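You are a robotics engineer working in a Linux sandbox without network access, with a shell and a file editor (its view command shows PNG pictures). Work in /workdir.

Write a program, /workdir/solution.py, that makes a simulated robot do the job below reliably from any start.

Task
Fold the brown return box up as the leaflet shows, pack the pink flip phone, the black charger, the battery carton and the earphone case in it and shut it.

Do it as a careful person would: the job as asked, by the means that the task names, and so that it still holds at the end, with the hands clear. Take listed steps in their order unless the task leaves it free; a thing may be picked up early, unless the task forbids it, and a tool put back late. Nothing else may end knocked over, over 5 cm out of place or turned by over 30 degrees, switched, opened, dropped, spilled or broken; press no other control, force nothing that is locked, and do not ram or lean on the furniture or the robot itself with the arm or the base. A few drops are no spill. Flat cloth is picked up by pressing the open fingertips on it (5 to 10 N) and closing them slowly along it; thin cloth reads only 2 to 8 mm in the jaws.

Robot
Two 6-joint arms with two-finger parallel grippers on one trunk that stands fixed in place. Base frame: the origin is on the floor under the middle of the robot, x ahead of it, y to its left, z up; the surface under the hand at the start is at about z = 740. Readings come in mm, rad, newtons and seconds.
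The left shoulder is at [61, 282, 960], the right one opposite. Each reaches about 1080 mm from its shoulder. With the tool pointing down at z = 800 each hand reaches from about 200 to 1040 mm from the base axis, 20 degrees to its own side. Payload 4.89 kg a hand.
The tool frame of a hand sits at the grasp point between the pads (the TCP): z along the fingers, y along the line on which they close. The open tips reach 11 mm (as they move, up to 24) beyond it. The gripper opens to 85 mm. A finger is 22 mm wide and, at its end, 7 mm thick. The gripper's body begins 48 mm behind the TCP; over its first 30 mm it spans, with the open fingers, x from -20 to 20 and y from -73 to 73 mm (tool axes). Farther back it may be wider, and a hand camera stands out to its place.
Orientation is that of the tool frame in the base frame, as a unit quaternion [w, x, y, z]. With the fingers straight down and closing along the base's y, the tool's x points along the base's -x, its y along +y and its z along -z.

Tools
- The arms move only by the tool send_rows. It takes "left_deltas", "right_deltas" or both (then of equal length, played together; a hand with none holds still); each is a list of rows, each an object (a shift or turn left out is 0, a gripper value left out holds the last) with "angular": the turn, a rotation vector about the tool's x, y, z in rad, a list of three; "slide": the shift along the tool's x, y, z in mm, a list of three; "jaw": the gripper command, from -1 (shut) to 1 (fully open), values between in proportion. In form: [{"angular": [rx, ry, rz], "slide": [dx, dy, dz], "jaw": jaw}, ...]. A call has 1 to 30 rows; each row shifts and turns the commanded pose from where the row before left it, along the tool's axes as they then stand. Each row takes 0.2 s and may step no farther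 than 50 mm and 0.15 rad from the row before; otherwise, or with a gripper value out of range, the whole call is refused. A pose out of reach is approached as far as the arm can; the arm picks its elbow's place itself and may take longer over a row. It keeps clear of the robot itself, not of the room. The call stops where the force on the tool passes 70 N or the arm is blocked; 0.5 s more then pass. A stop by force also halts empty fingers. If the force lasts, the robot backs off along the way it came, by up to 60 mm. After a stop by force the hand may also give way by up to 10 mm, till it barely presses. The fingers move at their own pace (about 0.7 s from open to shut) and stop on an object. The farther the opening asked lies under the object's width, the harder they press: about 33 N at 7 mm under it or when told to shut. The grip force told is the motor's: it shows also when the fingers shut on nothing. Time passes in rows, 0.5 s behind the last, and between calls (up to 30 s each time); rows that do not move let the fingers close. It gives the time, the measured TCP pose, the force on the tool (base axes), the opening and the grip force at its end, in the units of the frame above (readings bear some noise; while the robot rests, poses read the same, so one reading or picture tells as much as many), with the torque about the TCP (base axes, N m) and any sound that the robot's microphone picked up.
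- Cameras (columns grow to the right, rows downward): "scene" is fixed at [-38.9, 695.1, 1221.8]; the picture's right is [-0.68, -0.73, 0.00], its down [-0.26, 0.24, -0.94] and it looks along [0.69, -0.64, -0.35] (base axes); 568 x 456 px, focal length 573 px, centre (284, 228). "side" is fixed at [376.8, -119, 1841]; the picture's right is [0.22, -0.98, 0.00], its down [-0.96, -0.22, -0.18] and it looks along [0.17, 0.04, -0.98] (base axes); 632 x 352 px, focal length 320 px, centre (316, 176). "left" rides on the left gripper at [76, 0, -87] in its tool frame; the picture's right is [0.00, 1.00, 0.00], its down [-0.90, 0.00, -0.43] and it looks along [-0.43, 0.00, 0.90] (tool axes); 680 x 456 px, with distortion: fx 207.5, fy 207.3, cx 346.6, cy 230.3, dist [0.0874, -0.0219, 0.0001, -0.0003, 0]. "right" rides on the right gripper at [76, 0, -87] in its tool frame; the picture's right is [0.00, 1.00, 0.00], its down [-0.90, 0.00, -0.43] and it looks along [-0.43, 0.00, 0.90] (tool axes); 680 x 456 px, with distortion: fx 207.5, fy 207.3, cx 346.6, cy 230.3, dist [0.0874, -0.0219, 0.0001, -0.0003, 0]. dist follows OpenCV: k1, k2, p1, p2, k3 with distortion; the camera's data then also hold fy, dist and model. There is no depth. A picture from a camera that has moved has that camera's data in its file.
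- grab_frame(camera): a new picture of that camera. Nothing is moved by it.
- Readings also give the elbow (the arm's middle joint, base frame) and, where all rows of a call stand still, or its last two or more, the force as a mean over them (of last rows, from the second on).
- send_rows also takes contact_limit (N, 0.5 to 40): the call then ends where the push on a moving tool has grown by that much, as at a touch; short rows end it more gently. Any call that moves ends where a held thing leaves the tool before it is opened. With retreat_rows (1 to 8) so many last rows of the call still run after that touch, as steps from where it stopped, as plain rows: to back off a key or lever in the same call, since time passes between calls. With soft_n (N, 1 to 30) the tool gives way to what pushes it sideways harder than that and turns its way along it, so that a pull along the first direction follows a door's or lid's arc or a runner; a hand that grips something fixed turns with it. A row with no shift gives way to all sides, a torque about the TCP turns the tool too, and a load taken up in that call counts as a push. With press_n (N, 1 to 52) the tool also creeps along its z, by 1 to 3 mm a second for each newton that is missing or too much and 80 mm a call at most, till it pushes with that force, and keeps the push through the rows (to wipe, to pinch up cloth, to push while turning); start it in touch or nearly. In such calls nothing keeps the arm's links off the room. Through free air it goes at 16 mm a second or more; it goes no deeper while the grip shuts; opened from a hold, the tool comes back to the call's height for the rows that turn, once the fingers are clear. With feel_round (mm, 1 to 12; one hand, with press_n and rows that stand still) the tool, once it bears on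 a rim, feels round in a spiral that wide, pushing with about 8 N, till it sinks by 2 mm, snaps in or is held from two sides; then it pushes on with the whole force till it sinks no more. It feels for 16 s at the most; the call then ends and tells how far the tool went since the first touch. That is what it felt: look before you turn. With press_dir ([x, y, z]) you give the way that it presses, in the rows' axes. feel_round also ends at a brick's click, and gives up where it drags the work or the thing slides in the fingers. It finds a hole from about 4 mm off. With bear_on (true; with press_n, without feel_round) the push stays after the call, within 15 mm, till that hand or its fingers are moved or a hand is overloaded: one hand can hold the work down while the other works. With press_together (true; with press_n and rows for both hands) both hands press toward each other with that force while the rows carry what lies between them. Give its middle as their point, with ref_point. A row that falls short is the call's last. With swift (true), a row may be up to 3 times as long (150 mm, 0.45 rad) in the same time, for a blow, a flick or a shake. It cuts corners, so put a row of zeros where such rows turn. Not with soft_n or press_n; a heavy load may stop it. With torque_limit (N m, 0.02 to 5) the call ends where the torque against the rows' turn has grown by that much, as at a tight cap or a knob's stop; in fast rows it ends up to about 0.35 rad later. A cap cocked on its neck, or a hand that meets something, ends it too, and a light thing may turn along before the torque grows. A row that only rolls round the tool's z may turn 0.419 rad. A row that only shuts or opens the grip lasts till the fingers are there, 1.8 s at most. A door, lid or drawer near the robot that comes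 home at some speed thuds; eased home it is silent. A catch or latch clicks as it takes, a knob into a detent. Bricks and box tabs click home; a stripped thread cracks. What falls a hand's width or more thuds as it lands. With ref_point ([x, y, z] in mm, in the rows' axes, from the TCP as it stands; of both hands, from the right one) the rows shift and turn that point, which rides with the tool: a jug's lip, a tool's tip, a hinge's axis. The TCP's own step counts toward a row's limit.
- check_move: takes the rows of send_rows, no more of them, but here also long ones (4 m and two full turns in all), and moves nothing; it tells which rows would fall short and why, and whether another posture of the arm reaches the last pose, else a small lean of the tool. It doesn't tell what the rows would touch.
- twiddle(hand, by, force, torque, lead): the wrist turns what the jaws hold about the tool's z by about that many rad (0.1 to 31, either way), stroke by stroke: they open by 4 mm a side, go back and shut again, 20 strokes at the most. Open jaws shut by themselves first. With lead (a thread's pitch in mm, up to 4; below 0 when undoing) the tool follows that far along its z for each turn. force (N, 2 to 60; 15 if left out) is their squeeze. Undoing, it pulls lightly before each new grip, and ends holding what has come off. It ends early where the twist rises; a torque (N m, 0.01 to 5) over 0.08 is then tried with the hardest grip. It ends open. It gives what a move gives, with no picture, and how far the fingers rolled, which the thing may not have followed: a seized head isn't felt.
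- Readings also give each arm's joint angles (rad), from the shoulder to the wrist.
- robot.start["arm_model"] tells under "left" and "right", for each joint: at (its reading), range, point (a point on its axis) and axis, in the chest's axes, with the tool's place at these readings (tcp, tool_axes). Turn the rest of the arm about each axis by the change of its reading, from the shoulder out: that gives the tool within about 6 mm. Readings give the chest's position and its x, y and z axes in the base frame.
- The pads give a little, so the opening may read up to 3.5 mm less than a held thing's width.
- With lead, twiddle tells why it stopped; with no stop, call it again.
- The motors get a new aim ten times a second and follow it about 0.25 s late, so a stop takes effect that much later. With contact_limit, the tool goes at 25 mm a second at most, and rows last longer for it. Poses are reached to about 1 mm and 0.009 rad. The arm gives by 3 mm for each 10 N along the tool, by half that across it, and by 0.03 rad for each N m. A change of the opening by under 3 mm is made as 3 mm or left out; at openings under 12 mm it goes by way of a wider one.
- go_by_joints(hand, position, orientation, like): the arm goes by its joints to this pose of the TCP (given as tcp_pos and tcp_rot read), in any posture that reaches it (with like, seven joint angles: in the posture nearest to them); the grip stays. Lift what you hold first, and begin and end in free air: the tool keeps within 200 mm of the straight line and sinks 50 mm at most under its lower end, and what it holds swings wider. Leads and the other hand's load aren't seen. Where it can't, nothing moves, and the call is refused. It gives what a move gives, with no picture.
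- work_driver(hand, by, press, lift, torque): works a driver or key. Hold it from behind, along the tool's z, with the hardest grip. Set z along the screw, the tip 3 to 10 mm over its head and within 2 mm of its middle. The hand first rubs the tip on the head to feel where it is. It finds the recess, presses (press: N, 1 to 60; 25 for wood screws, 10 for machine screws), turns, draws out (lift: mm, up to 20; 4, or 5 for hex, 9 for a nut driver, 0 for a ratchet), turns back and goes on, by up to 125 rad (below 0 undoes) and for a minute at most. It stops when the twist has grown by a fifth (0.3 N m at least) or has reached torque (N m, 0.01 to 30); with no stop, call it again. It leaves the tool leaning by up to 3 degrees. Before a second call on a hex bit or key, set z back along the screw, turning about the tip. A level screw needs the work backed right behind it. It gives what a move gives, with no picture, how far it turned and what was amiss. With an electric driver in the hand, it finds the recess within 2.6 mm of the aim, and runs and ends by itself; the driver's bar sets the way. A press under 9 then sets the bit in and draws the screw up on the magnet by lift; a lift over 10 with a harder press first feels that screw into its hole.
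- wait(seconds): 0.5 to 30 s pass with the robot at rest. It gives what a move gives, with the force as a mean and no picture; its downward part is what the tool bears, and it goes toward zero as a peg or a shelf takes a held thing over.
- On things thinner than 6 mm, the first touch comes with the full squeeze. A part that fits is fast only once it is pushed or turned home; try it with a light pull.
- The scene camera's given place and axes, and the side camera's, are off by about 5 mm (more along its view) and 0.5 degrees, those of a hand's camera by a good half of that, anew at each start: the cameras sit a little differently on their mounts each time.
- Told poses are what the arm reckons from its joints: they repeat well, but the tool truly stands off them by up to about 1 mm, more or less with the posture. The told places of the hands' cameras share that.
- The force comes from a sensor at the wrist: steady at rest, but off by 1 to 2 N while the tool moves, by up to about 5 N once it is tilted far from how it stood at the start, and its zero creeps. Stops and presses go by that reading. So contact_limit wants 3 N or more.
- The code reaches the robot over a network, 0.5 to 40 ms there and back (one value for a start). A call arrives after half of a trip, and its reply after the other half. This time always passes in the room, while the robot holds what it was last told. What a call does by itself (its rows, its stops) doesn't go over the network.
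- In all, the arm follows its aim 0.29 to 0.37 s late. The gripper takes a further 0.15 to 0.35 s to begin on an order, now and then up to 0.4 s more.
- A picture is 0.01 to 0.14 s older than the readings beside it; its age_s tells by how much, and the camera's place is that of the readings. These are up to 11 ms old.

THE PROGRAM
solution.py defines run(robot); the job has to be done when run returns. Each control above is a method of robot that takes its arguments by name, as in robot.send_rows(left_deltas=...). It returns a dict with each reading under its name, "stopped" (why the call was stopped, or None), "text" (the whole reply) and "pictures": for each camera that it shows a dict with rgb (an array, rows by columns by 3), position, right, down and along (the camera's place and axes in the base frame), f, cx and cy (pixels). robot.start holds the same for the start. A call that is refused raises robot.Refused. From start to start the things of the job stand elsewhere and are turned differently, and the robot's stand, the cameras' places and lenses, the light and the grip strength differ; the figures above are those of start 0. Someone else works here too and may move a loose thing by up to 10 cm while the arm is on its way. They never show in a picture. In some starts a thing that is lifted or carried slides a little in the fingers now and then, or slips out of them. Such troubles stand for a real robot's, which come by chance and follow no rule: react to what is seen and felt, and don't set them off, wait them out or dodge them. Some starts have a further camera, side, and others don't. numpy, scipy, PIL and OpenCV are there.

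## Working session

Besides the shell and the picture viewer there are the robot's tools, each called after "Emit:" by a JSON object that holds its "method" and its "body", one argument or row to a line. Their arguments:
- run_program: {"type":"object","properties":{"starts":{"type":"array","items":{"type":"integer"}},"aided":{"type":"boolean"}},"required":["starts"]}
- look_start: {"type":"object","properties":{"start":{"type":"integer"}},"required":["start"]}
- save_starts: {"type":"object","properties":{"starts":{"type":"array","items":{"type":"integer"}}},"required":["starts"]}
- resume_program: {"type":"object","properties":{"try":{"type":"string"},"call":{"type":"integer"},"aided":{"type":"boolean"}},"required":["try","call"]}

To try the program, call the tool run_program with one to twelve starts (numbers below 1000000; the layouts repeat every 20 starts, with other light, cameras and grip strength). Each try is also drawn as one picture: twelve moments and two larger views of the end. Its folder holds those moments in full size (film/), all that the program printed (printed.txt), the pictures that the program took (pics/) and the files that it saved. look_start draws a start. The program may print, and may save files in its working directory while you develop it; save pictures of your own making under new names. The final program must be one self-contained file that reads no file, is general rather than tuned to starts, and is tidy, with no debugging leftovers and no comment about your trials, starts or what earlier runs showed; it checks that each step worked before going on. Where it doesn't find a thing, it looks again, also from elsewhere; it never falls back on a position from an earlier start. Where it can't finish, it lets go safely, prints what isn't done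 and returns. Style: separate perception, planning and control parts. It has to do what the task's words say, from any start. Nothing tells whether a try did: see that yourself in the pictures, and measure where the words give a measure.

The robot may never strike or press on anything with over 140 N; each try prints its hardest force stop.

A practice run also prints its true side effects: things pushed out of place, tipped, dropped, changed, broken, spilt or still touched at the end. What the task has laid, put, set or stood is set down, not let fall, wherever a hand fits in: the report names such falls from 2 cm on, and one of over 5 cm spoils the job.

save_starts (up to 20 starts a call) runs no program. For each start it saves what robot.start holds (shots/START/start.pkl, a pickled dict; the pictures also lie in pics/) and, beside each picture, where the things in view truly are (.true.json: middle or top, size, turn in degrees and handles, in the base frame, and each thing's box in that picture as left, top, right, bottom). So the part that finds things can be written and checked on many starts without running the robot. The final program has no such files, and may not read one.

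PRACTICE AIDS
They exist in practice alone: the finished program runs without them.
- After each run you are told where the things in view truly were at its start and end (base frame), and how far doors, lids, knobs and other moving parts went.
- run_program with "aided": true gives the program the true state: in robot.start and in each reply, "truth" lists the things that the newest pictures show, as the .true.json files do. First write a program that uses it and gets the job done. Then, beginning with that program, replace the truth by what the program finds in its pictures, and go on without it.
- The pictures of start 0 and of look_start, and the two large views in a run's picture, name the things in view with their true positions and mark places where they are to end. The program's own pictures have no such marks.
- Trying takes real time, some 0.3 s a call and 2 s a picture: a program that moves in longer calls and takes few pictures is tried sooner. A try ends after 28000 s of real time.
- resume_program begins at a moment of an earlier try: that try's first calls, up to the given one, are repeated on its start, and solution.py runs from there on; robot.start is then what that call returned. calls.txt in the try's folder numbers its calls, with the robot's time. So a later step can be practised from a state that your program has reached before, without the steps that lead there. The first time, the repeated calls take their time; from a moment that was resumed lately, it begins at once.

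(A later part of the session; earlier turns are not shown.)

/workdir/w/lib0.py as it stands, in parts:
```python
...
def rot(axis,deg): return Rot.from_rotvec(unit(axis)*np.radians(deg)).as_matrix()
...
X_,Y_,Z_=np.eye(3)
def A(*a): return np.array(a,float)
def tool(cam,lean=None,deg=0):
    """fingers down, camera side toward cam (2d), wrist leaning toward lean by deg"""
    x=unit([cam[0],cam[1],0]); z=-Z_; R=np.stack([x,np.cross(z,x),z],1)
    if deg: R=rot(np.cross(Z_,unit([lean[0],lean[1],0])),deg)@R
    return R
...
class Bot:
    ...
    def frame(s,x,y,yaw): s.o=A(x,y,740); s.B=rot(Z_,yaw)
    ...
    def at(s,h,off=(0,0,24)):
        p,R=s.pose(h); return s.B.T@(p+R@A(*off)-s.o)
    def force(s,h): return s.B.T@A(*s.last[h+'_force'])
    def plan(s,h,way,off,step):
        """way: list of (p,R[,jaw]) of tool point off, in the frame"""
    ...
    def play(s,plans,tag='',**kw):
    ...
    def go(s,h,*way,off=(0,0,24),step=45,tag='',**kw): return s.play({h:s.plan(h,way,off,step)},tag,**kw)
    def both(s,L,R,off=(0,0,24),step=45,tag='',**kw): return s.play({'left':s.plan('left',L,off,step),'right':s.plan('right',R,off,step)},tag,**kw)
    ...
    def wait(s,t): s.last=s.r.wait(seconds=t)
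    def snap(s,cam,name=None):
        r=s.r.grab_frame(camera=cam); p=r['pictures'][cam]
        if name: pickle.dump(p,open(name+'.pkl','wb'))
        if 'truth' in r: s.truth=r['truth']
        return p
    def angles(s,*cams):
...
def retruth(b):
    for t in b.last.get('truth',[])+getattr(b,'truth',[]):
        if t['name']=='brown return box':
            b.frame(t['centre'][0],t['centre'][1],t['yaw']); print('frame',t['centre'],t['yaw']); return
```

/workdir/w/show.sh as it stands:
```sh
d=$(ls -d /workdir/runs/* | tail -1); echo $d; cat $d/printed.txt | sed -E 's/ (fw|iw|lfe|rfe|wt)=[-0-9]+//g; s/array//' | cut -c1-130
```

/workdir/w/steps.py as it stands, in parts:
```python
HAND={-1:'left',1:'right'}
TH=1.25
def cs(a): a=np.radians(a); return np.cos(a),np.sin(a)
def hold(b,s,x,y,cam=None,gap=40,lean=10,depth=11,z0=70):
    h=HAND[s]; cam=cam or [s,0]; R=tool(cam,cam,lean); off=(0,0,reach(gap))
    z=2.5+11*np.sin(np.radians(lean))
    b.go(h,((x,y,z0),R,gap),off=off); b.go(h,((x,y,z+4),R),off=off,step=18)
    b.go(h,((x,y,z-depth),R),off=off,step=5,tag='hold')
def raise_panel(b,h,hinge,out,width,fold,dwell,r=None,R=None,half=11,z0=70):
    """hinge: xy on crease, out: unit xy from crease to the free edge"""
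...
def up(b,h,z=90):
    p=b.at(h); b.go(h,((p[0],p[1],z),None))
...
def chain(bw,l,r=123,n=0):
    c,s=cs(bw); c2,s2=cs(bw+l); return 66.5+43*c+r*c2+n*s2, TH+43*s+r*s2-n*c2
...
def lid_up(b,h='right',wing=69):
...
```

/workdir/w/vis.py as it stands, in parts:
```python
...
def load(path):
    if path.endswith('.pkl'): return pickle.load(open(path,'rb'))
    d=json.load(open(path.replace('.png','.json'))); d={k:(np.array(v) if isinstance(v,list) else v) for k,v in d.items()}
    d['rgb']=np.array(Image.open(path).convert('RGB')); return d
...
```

```bash
cd /workdir; cat >> w/steps.py <<'EOF'
def corner(R,d,z=24.2):
    """fingertip corner of the closed jaws that leads in direction d"""
    v=R.T@A(*d); return (11*np.sign(v[0]),7*np.sign(v[1]),z)
def get(T,n): return T['brown return box '+n]['now']
def squeeze(b,bw0,l0,S=92,D=20,w=100):
    Rs={s:rot(Z_,-s*25)@tool([0,-1],[s,0],50) for s in(-1,1)}
    offs={s:corner(Rs[s],(-s,0,0)) for s in(-1,1)}
    def move(way,step,tag):
        b.play({HAND[s]:b.plan(HAND[s],[((s*x,*chain(bw,l,S,-D)),Rs[s],0) if z is None else ((s*x,chain(bw,l,S,-D)[0],z),Rs[s],0) for x,bw,l,z in way],offs[s],step) for s in(-1,1)},tag); b.angles()
    xi=88.75+D*cs(w)[0]
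    move([(135,bw0,l0,170),(125,bw0,l0,None)],40,'out')
    move([(100,bw0,l0,None)],8,'in'); move([(xi,bw0,l0,None)],5,'in')
    for bw,l in((62,18),(72,28),(82,36),(90,42),(92,48),(92,54),(92,60),(92,66),(92,70)):
        move([(xi,bw,l,None)],8,'c%d'%l)
    b.wait(2)
    move([(95,92,70,None)],3,'rel'); move([(130,92,70,100)],20,'rel')
EOF
cat > w/e12.py <<'EOF'
def run(robot):
    b=Bot(robot); b.frame(632,-98,-85)
    up(b,'left'); hold(b,-1,-45,5,cam=[-1,-1],lean=25)
    b.go('right',((140,200,120),tool([1,0])))
    b.angles('side'); retruth(b)
    lid_up(b)
    p=b.at('right'); b.go('right',((p[0]+45,p[1]+20,p[2]),None),step=15); up(b,'left',120); b.go('left',((-140,0,150),None))
    T=b.angles('side','left','right','scene'); retruth(b)
    squeeze(b,get(T,'back wall'),get(T,'lid'))
    b.angles('side','scene')
    R=tool([0,-1])
    b.go('right',((100,-20,130),R),((0,-25,110),R))
    for z in (90,80,74,68,62,56,50,46,43,40):
        b.go('right',((0,-25,z),R),step=5,tag='p'); b.angles()
        if np.linalg.norm(b.force('right'))>25: break
    b.wait(3); up(b,'right',150); b.angles('side','scene')
    b.wait(10); b.angles('left','right','side','scene'); b.snap('left','a'); b.snap('right','b')
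EOF
cat w/lib0.py w/steps.py w/e12.py > solution.py
```

```text
(no output)
```

Emit:
{"method": "resume_program", "body": {
  "try": "022_start9",
  "call": 166,
  "aided": true
}}

```text
start 9: the program ran to its end; ended at 380 s after 65 calls; force stops 0; side effects: none; picture: runs/026_start9/film.png
truly, at the start (base frame, mm): brown return box middle [629.0, -100.0, 741.0], turned -83.0 degrees; pink flip phone middle [537.0, 185.0, 749.0], turned -157.0 degrees; brown return box inside top [631.0, -100.0, 743.0], turned -83.0 degrees; black charger middle [765.0, 135.0, 751.0], turned -138.0 degrees; battery carton middle [707.0, -326.0, 748.0], turned -56.0 degrees; earphone case middle [620.0, -394.0, 750.0], turned -144.0 degrees; brown return box left back ear middle [702.0, 23.0, 741.0], turned to 0.0 degrees (shut 90.0, open 0.0); brown return box left lid wing middle [788.0, 24.0, 741.0], turned to 0.0 degrees (shut 90.0, open 0.0); brown return box left side middle [615.0, 12.0, 741.0], turned to 0.0 degrees (shut 90.0, open 0.0); brown return box right front ear middle [554.0, -224.0, 741.0], turned to -0.0 degrees (shut 90.0, open 0.0); brown return box right side middle [644.0, -213.0, 741.0], turned to 0.0 degrees (shut 90.0, open 0.0); brown return box left front ear middle [525.0, 0.0, 741.0], turned to -0.0 degrees (shut 90.0, open 0.0); leaflet middle [1037.0, 152.0, 873.0], turned -89.0 degrees; brown return box back wall middle [717.0, -89.0, 741.0], turned to -0.0 degrees (shut 90.0, open 0.0); blue charging lead middle [756.0, 485.0, 742.0]; brown return box right back ear middle [731.0, -201.0, 741.0], turned to 0.0 degrees (shut 90.0, open 0.0)
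truly, at the end (base frame, mm): brown return box middle [129.0, -152.0, 105.0], turned -163.0 degrees; pink flip phone middle [537.0, 185.0, 749.0], turned -157.0 degrees; brown return box inside top [130.0, -155.0, 104.0], turned -163.0 degrees; black charger middle [765.0, 135.0, 751.0], turned -138.0 degrees; battery carton middle [707.0, -326.0, 748.0], turned -56.0 degrees; earphone case middle [620.0, -394.0, 750.0], turned -144.0 degrees; leaflet middle [1037.0, 152.0, 873.0], turned -89.0 degrees
truly, parts that move: brown return box left back ear turns from 90 (shut) to 0 (open) degrees: 0 at the start, 0 to 91.4 on the way, 91.1 at the end; brown return box left lid wing turns from 90 (shut) to 0 (open) degrees: 0 at the start, 0 to 88.2 on the way, 66.9 at the end; brown return box left side turns from 90 (shut) to 0 (open) degrees: 0 at the start, 0 to 89.7 on the way, 89.3 at the end; brown return box right front ear turns from 90 (shut) to 0 (open) degrees: -0 at the start, -0 to -0 on the way, -0 at the end; brown return box right side turns from 90 (shut) to 0 (open) degrees: 0 at the start, 0 to 89.9 on the way, 89.9 at the end; brown return box left front ear turns from 90 (shut) to 0 (open) degrees: -0 at the start, -0 to 89.5 on the way, 89.5 at the end; brown return box back wall turns from 90 (shut) to 0 (open) degrees: -0 at the start, -0.1 to 89.6 on the way, 37.7 at the end; brown return box right back ear turns from 90 (shut) to 0 (open) degrees: 0 at the start, 0 to 90.6 on the way, 90.2 at the end
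.0
  ANG 343.0 bw=38 lbe=91 lfe=90 llw=88 ls=89 lf=97 rbe=90 rlw=91 rs=90 (array([   0.3, -205.3,   20. ]), -87.0, 16)
c66 l [-95.3 -19.2  55.7] e [-1.1  0.6  0.9] F [-2.8 -1.3  1.4] g 0.0
c66 r [ 95.3 -19.1  56. ] e [1.2 0.7 1.1] F [-2.1 -0.1  0.6] g 0.0
  ANG 344.1 bw=38 lbe=91 lfe=90 llw=88 ls=89 lf=97 rbe=90 rlw=92 rs=90 (array([  -0. , -210.3,   25. ]), -87.0, 21)
c70 l [-95.4 -20.2  49.1] e [-1.2  0.5  0.8] F [-3.6 -0.3  1.3] g 0.0
c70 r [ 94.6 -20.   49.5] e [0.5 0.7 1. ] F [-2.   1.3  0.7] g 0.0
  ANG 345.0 bw=38 lbe=91 lfe=90 llw=88 ls=89 lf=97 rbe=90 rlw=92 rs=90 (array([  -0.2, -213.3,   28. ]), -87.0, 24)
rel l [-105.   -20.2   49.3] e [-1.1  0.5  1. ] F [-0.5 -0.7  1.6] g 0.0
rel r [104.3 -20.5  49.7] e [0.5 0.2 1.2] F [-3.6 -0.  -0.1] g 0.0
  ANG 349.0 bw=38 lbe=91 lfe=90 llw=67 ls=89 lf=97 rbe=90 rlw=69 rs=90 (array([   1.3, -204.3,  -67. ]), -89.0, 51)
rel l [-139.9  -20.8   95. ] e [-1.  -0.1  0.3] F [-1.2 -1.2  1.2] g 0.0
rel r [139.1 -20.7  95.6] e [ 0.3 -0.   0.7] F [-4.1 -0.7 -0.4] g 0.0
  ANG 350.3  (array([  31.8, -502.4, -632. ]), -164.0, 58)
  ANG 350.3  (array([  26.9, -500.1, -636. ]), -163.0, 55)
p r [  0.5 -24.5  90.7] e [0.5 0.5 0.7] F [-0.2  0.3  0.4] g 0.0
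  ANG 355.0  (array([  29.8, -501.2, -635. ]), -163.0, 57)
p r [  0.6 -24.3  81. ] e [0.6 0.7 1. ] F [-0.8  1.1  0.4] g 0.0
  ANG 356.1  (array([  29.8, -501.2, -635. ]), -163.0, 57)
p r [  0.4 -24.3  75.1] e [0.4 0.7 1.1] F [-0.7  0.6  0.2] g 0.0
  ANG 357.2  (array([  29.8, -501.2, -635. ]), -163.0, 57)
p r [  0.3 -24.3  69.2] e [0.3 0.7 1.2] F [-0.7  0.2  1.2] g 0.0
  ANG 358.3  (array([  28.8, -501.2, -635. ]), -163.0, 57)
p r [  0.3 -24.2  63. ] e [0.3 0.8 1. ] F [-1.   0.8 -0.1] g 0.0
  ANG 359.4  (array([  28.8, -501.2, -635. ]), -163.0, 57)
p r [  0.1 -24.1  56.8] e [0.1 1.  0.8] F [-0.9  0.6 -0.3] g 0.0
  ANG 360.5  (array([  28.8, -501.2, -635. ]), -163.0, 57)
p r [  0.2 -24.3  50.7] e [0.2 0.8 0.7] F [-0.7  0.3 -0.5] g 0.0
  ANG 361.6  (array([  28.8, -501.2, -635. ]), -163.0, 57)
p r [  0.3 -24.2  46.6] e [0.3 0.8 0.6] F [-0.8  0.7  0.6] g 0.0
  ANG 362.5  (array([  28.8, -501.2, -635. ]), -163.0, 57)
p r [  0.1 -24.4  43.6] e [0.1 0.7 0.6] F [-0.1  0.6  0.4] g 0.0
  ANG 363.4  (array([  28.8, -501.2, -635. ]), -163.0, 57)
p r [  0.1 -24.3  40.6] e [0.1 0.8 0.6] F [-0.7  0.9  0.5] g 0.0
  ANG 364.4  (array([  28.8, -501.2, -635. ]), -163.0, 57)
  ANG 369.2  (array([  28.8, -501.2, -635. ]), -163.0, 57)
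  ANG 379.8  (array([  28.8, -501.2, -635. ]), -163.0, 57)
```

```bash
cd /workdir; bash w/show.sh | head -60
```

```text
/workdir/runs/026_start9
hold l [-43.9   6.7   6.7] e [ 0.9  0.4 12.8] F [ 0.  -3.2 40.9] g 41.7
  ANG 291.5 lbe=91 llw=67 ls=90 rbe=91 rlw=69 rs=90 (([0., 0., 1.]), -85.0, 0)
frame [632.0, -98.0, 741.0] -85.0
wing r [ 91.7 189.4  15.3] e [-0.7 -0.6  1. ] F [-4.6  1.6  0.5] g 2.7
  ANG 298.9 lbe=91 ls=90 lf=97 rbe=91 rlw=68 rs=90 (([0., 0., 1.]), -85.0, 0)
lift r [ 92.2 126.3 109.7] e [-0.3 -0.4 -0.3] F [-4.8  1.6 -5.4] g 3.2
  ANG 301.8 bw=54 lbe=91 ls=89 l=2 lf=97 rbe=91 rlw=69 rs=90 (([0., 0., 2.]), -85.0, 0)
  ANG 306.9 bw=18 lbe=91 llw=67 ls=89 l=-1 rbe=91 rlw=69 rs=90 (([0., 0., 1.]), -85.0, 0)
under r [ 81.7 188.5   8.9] e [ 0.6 -0.5  0.1] F [-3.1 -0.1  0.3] g 0.0
  ANG 311.9 bw=18 lbe=91 ls=89 l=-1 lf=97 rbe=91 rlw=69 rs=90 (([0., 0., 1.]), -85.0, 0)
rod r [ 81.3 146.5  77.4] e [0.2 0.1 0.2] F [-2.3  0.7 -0.4] g 0.0
  ANG 314.6 bw=50 lbe=91 ls=89 l=6 lf=97 rbe=91 rlw=69 rs=90 (([0.1, 1. , 1. ]), -85.0, 0)
rod r [82.8 70.2 90.8] e [1.7 2.4 2.8] F [-2.  11.6  4.8] g 0.0
  ANG 316.9 bw=90 lbe=91 llw=66 ls=89 l=6 rbe=91 rlw=69 rs=90 (([-0.3, -3. ,  1. ]), -87.0, 0)
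  ANG 324.6 bw=42 lbe=91 llw=66 ls=89 lf=97 rbe=91 rlw=69 rs=90 (([-1.3, -3.9,  1. ]), -87.0, 0)
frame [628.0, -97.0, 741.0] -87.0
out l [-134.2  160.7  101.6] e [-0.3 -0.1  0.1] F [-1.1 -1.1  1.5] g 0.0
out r [133.7 161.7 101.7] e [-0.1  0.8 -0. ] F [-3.1  0.6 -1.4] g 0.0
  ANG 329.2 bw=42 lbe=91 llw=66 ls=89 lf=97 rbe=91 rlw=69 rs=90 (([0., 0., 1.]), -87.0, 0)
in l [-109.7  161.1  101.5] e [-0.7  0.2 -0. ] F [-1.4 -1.   1.2] g 0.0
in r [109.4 161.3 101.9] e [0.6 0.4 0.3] F [-3.1  0.5  0. ] g 0.0
  ANG 330.7 bw=42 lbe=91 llw=66 ls=89 lf=97 rbe=91 rlw=69 rs=90 (([0., 0., 1.]), -87.0, 0)
in l [-95.2 161.3 101.8] e [-0.9  0.4  0.3] F [-2.6 -0.8  1.4] g 0.0
in r [ 95.1 161.5 102.2] e [1.  0.5 0.6] F [-0.8  0.5  0.2] g 0.0
  ANG 332.0 bw=41 lbe=91 llw=87 ls=89 lf=97 rbe=91 rlw=92 rs=90 (([-0.1, -1. ,  2. ]), -87.0, 0)
c18 l [-95.2  90.9 127.7] e [-1.  -0.  -0.3] F [-3.4 -1.4  1. ] g 0.0
c18 r [ 95.2  91.8 128. ] e [ 1.1  0.8 -0.2] F [-1.5  0.3 -0.2] g 0.0
  ANG 334.7 bw=41 lbe=91 llw=87 ls=89 lf=97 rbe=91 rlw=92 rs=90 (([  1.1, -56.1,  10. ]), -87.0, 7)
c28 l [-95.3  52.5 124.7] e [-1.   0.4  0.7] F [-3.1 -0.4  1.2] g 0.0
c28 r [ 95.   53.1 125.1] e [0.9 0.9 0.9] F [-1.2  0.1 -0.7] g 0.0
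  ANG 336.4 bw=43 lbe=91 llw=88 ls=89 lf=97 rbe=91 rlw=91 rs=90 (([  0.1, -94.1,   8. ]), -87.0, 5)
c36 l [-95.5  20.4 111.2] e [-1.3  0.7  0.8] F [-3.3 -0.   1.6] g 0.0
c36 r [ 95.2  20.3 111.8] e [1.1 0.6 1.2] F [-1.8  0.9  0.3] g 0.0
  ANG 338.1 bw=48 lbe=91 llw=88 ls=89 lf=97 rbe=91 rlw=91 rs=90 (([   0.2, -129.2,    1. ]), -87.0, 0)
c42 l [-95.7  -1.9  95.1] e [-1.5  0.1  1.2] F [-2.6 -1.3  1.9] g 0.0
c42 r [95.2 -1.3 95.2] e [1.1 0.5 1.1] F [-2.4  0.3  0.1] g 0.0
  ANG 339.7 bw=38 lbe=91 llw=88 ls=89 lf=97 rbe=91 rlw=91 rs=90 (([   0.1, -170.2,    3. ]), -87.0, 1)
c48 l [-96.   -9.7  83.3] e [-1.8  0.7  0.6] F [-2.7 -1.   2.2] g 0.0
c48 r [95.1 -9.3 84.2] e [1.1 1.  1.3] F [-2.4  0.7  0.8] g 0.0
  ANG 340.8 bw=38 lbe=91 llw=87 ls=89 lf=97 rbe=90 rlw=91 rs=90 (([   0.2, -187.3,   10. ]), -87.0, 7)
c54 l [-95.6 -13.6  74.7] e [-1.4  0.9  0.9] F [-3.4 -0.2  2. ] g 0.0
c54 r [ 95.1 -14.2  74.9] e [1.  0.2 1. ] F [-1.9 -0.  -0.3] g 0.0
  ANG 341.9 bw=38 lbe=91 llw=88 ls=89 lf=97 rbe=90 rlw=91 rs=90 (([  -0.4, -198.3,   15. ]), -87.0, 12)
c60 l [-95.7 -17.4  65.8] e [-1.5  0.2  1.4] F [-2.8 -1.5  1. ] g 0.0
c60 r [ 94.7 -17.   65.8] e [0.7 0.6 1.2] F [-2.3 -0.1  1.1] g 0.0
  ANG 343.0 bw=38 lbe=91 llw=88 ls=89 lf=97 rbe=90 rlw=91 rs=90 (([   0.3, -205.3,   20. ]), -87.0, 16)
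c66 l [-95.3 -19.2  55.7] e [-1.1  0.6  0.9] F [-2.8 -1.3  1.4] g 0.0
c66 r [ 95.3 -19.1  56. ] e [1.2 0.7 1.1] F [-2.1 -0.1  0.6] g 0.0
  ANG 344.1 bw=38 lbe=91 llw=88 ls=89 lf=97 rbe=90 rlw=92 rs=90 (([  -0. , -210.3,   25. ]), -87.0, 21)
c70 l [-95.4 -20.2  49.1] e [-1.2  0.5  0.8] F [-3.6 -0.3  1.3] g 0.0
c70 r [ 94.6 -20.   49.5] e [0.5 0.7 1. ] F [-2.   1.3  0.7] g 0.0
  ANG 345.0 bw=38 lbe=91 llw=88 ls=89 lf=97 rbe=90 rlw=92 rs=90 (([  -0.2, -213.3,   28. ]), -87.0, 24)
rel l [-105.   -20.2   49.3] e [-1.1  0.5  1. ] F [-0.5 -0.7  1.6] g 0.0
rel r [104.3 -20.5  49.7] e [0.5 0.2 1.2] F [-3.6 -0.  -0.1] g 0.0
  ANG 349.0 bw=38 lbe=91 llw=67 ls=89 lf=97 rbe=90 rlw=69 rs=90 (([   1.3, -204.3,  -67. ]), -89.0, 51)
rel l [-139.9  -20.8   95. ] e [-1.  -0.1  0.3] F [-1.2 -1.2  1.2] g 0.0
rel r [139.1 -20.7  95.6] e [ 0.3 -0.   0.7] F [-4.1 -0.7 -0.4] g 0.0
  ANG 350.3  (([  31.8, -502.4, -632. ]), -164.0, 58)
  ANG 350.3  (([  26.9, -500.1, -636. ]), -163.0, 55)
```

```bash
cd /workdir; cat > w/e13.py <<'EOF'
def run(robot):
    b=Bot(robot); b.v=False; retruth(b)
    b.both([((-150,0,120),tool([-1,0]),0)],[((45,0,120),tool([1,0],[1,0],10),40)])
    hold(b,1,45,0)
    raise_panel(b,'left',(-91.5,0),(-1,0),43,151,2)
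    b.angles('left')
    h='left'; out=A(-1,0,0); H=A(-91.5,0,0); R=tool(out,-out,4); off=(-11,0,24.2); r=34
    def P(u,z): return (H+out*u+Z_*z,R,0)
    def face(a):
        c,s=cs(a); return P(r*c+TH*s,TH+r*s-TH*c)
    for dw in (5,25):
        b.go(h,P(30,70),face(70),off=off,step=20); b.go(h,*[face(a) for a in (85,100,115,130,145,155)],off=off,step=12); b.angles(); print(b.force(h))
        b.wait(dw); b.angles('left'); print(b.force(h))
        b.go(h,face(125),face(95),P(26,70),step=25,off=off); b.angles('left')
    b.wait(20); b.angles('left')
EOF
cat w/lib0.py w/steps.py w/e13.py > solution.py; for i in $(seq 0 19); do python3 - <<EOF
import json
T={}
for c in ('scene','side','left','right'):
    try:
        for t in json.load(open('shots/$i/pics/000_%s.true.json'%c))['things']: T[t['name']]=t
    except Exception as e: pass
print($i,[(n[:5],T[n]['centre'][:2],T[n].get('yaw')) for n in ('brown return box','pink flip phone','black charger','battery carton','earphone case','leaflet') if n in T])
EOF
done
```

```text
0 [('brown', [544.0, -22.0], -87.0), ('pink ', [618.0, 161.0], -96.0), ('black', [689.0, 243.0], 116.0), ('batte', [734.0, -253.0], 64.0), ('earph', [453.0, -247.0], 161.0), ('leafl', [929.0, 236.0], -86.0)]
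1 [('brown', [549.0, 109.0], -122.0), ('pink ', [424.0, 374.0], 105.0), ('black', [706.0, 249.0], 33.0), ('batte', [513.0, -171.0], 10.0), ('earph', [651.0, -158.0], 99.0)]
2 [('brown', [643.0, -77.0], -105.0), ('pink ', [764.0, 265.0], 132.0), ('black', [699.0, 158.0], 164.0), ('batte', [586.0, -261.0], 131.0), ('earph', [667.0, -282.0], -67.0)]
3 [('brown', [593.0, -94.0], -78.0), ('pink ', [503.0, 123.0], 143.0), ('black', [689.0, 174.0], 68.0), ('batte', [494.0, -314.0], -57.0), ('earph', [646.0, -293.0], -115.0)]
4 [('brown', [573.0, 24.0], -96.0), ('pink ', [640.0, 222.0], -145.0), ('black', [512.0, 358.0], -141.0), ('batte', [521.0, -263.0], 43.0), ('earph', [741.0, -177.0], -84.0), ('leafl', [941.0, 290.0], -88.0)]
5 [('brown', [597.0, 1.0], -104.0), ('pink ', [461.0, 195.0], 25.0), ('black', [729.0, 246.0], 93.0), ('batte', [575.0, -186.0], -7.0), ('earph', [562.0, -277.0], -102.0)]
6 [('brown', [645.0, -116.0], -99.0), ('pink ', [612.0, 159.0], 157.0), ('black', [772.0, 90.0], -33.0), ('batte', [680.0, -430.0], 76.0), ('earph', [506.0, -365.0], -121.0)]
7 [('brown', [483.0, 20.0], -103.0), ('pink ', [528.0, 239.0], -12.0), ('black', [731.0, 281.0], 31.0), ('batte', [540.0, -180.0], -65.0), ('earph', [557.0, -273.0], 143.0)]
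8 [('brown', [541.0, 76.0], -106.0), ('pink ', [443.0, 295.0], 162.0), ('black', [745.0, 216.0], 93.0), ('batte', [403.0, -82.0], 103.0), ('earph', [555.0, -210.0], -93.0), ('leafl', [898.0, 349.0], -91.0)]
9 [('brown', [629.0, -100.0], -83.0), ('pink ', [537.0, 185.0], -157.0), ('black', [765.0, 135.0], -138.0), ('batte', [707.0, -326.0], -56.0), ('earph', [620.0, -394.0], -144.0), ('leafl', [1037.0, 152.0], -89.0)]
10 [('brown', [665.0, -103.0], -113.0), ('pink ', [802.0, 153.0], -56.0), ('black', [607.0, 115.0], 163.0), ('batte', [469.0, -249.0], 173.0), ('earph', [579.0, -288.0], 46.0)]
11 [('brown', [580.0, -23.0], -94.0), ('pink ', [573.0, 289.0], -5.0), ('black', [574.0, 171.0], -111.0), ('batte', [767.0, -264.0], 127.0), ('earph', [563.0, -280.0], 165.0)]
12 [('brown', [596.0, 53.0], -117.0), ('pink ', [462.0, 259.0], 103.0), ('black', [639.0, 378.0], -14.0), ('batte', [508.0, -146.0], -91.0), ('earph', [440.0, -231.0], -160.0), ('leafl', [949.0, 349.0], -90.0)]
13 [('brown', [570.0, -44.0], -93.0), ('pink ', [455.0, 227.0], 83.0), ('black', [615.0, 269.0], -104.0), ('batte', [564.0, -245.0], 80.0), ('earph', [407.0, -286.0], -139.0)]
14 [('brown', [597.0, 68.0], 127.0), ('pink ', [603.0, 283.0], -178.0), ('black', [830.0, 92.0], 113.0), ('batte', [618.0, -201.0], 89.0), ('earph', [858.0, -187.0], -17.0)]
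15 [('brown', [595.0, 12.0], -101.0), ('pink ', [602.0, 292.0], 19.0), ('black', [749.0, 368.0], -152.0), ('batte', [746.0, -255.0], -122.0), ('earph', [642.0, -206.0], -27.0)]
16 [('brown', [612.0, 42.0], -145.0), ('pink ', [463.0, 335.0], -178.0), ('black', [632.0, 309.0], -10.0), ('batte', [420.0, -152.0], 139.0), ('earph', [528.0, -170.0], -76.0)]
17 [('brown', [543.0, -46.0], -73.0), ('pink ', [465.0, 165.0], -95.0), ('black', [633.0, 247.0], 134.0), ('batte', [597.0, -283.0], 173.0), ('earph', [731.0, -209.0], -87.0)]
18 [('brown', [497.0, -150.0], -74.0), ('pink ', [432.0, 180.0], -72.0), ('black', [562.0, 163.0], 78.0), ('batte', [675.0, -352.0], -161.0), ('earph', [512.0, -347.0], 100.0)]
19 [('brown', [602.0, -9.0], -100.0), ('pink ', [602.0, 296.0], -145.0), ('black', [644.0, 172.0], 97.0), ('batte', [472.0, -194.0], -139.0), ('earph', [686.0, -248.0], 37.0)]
```

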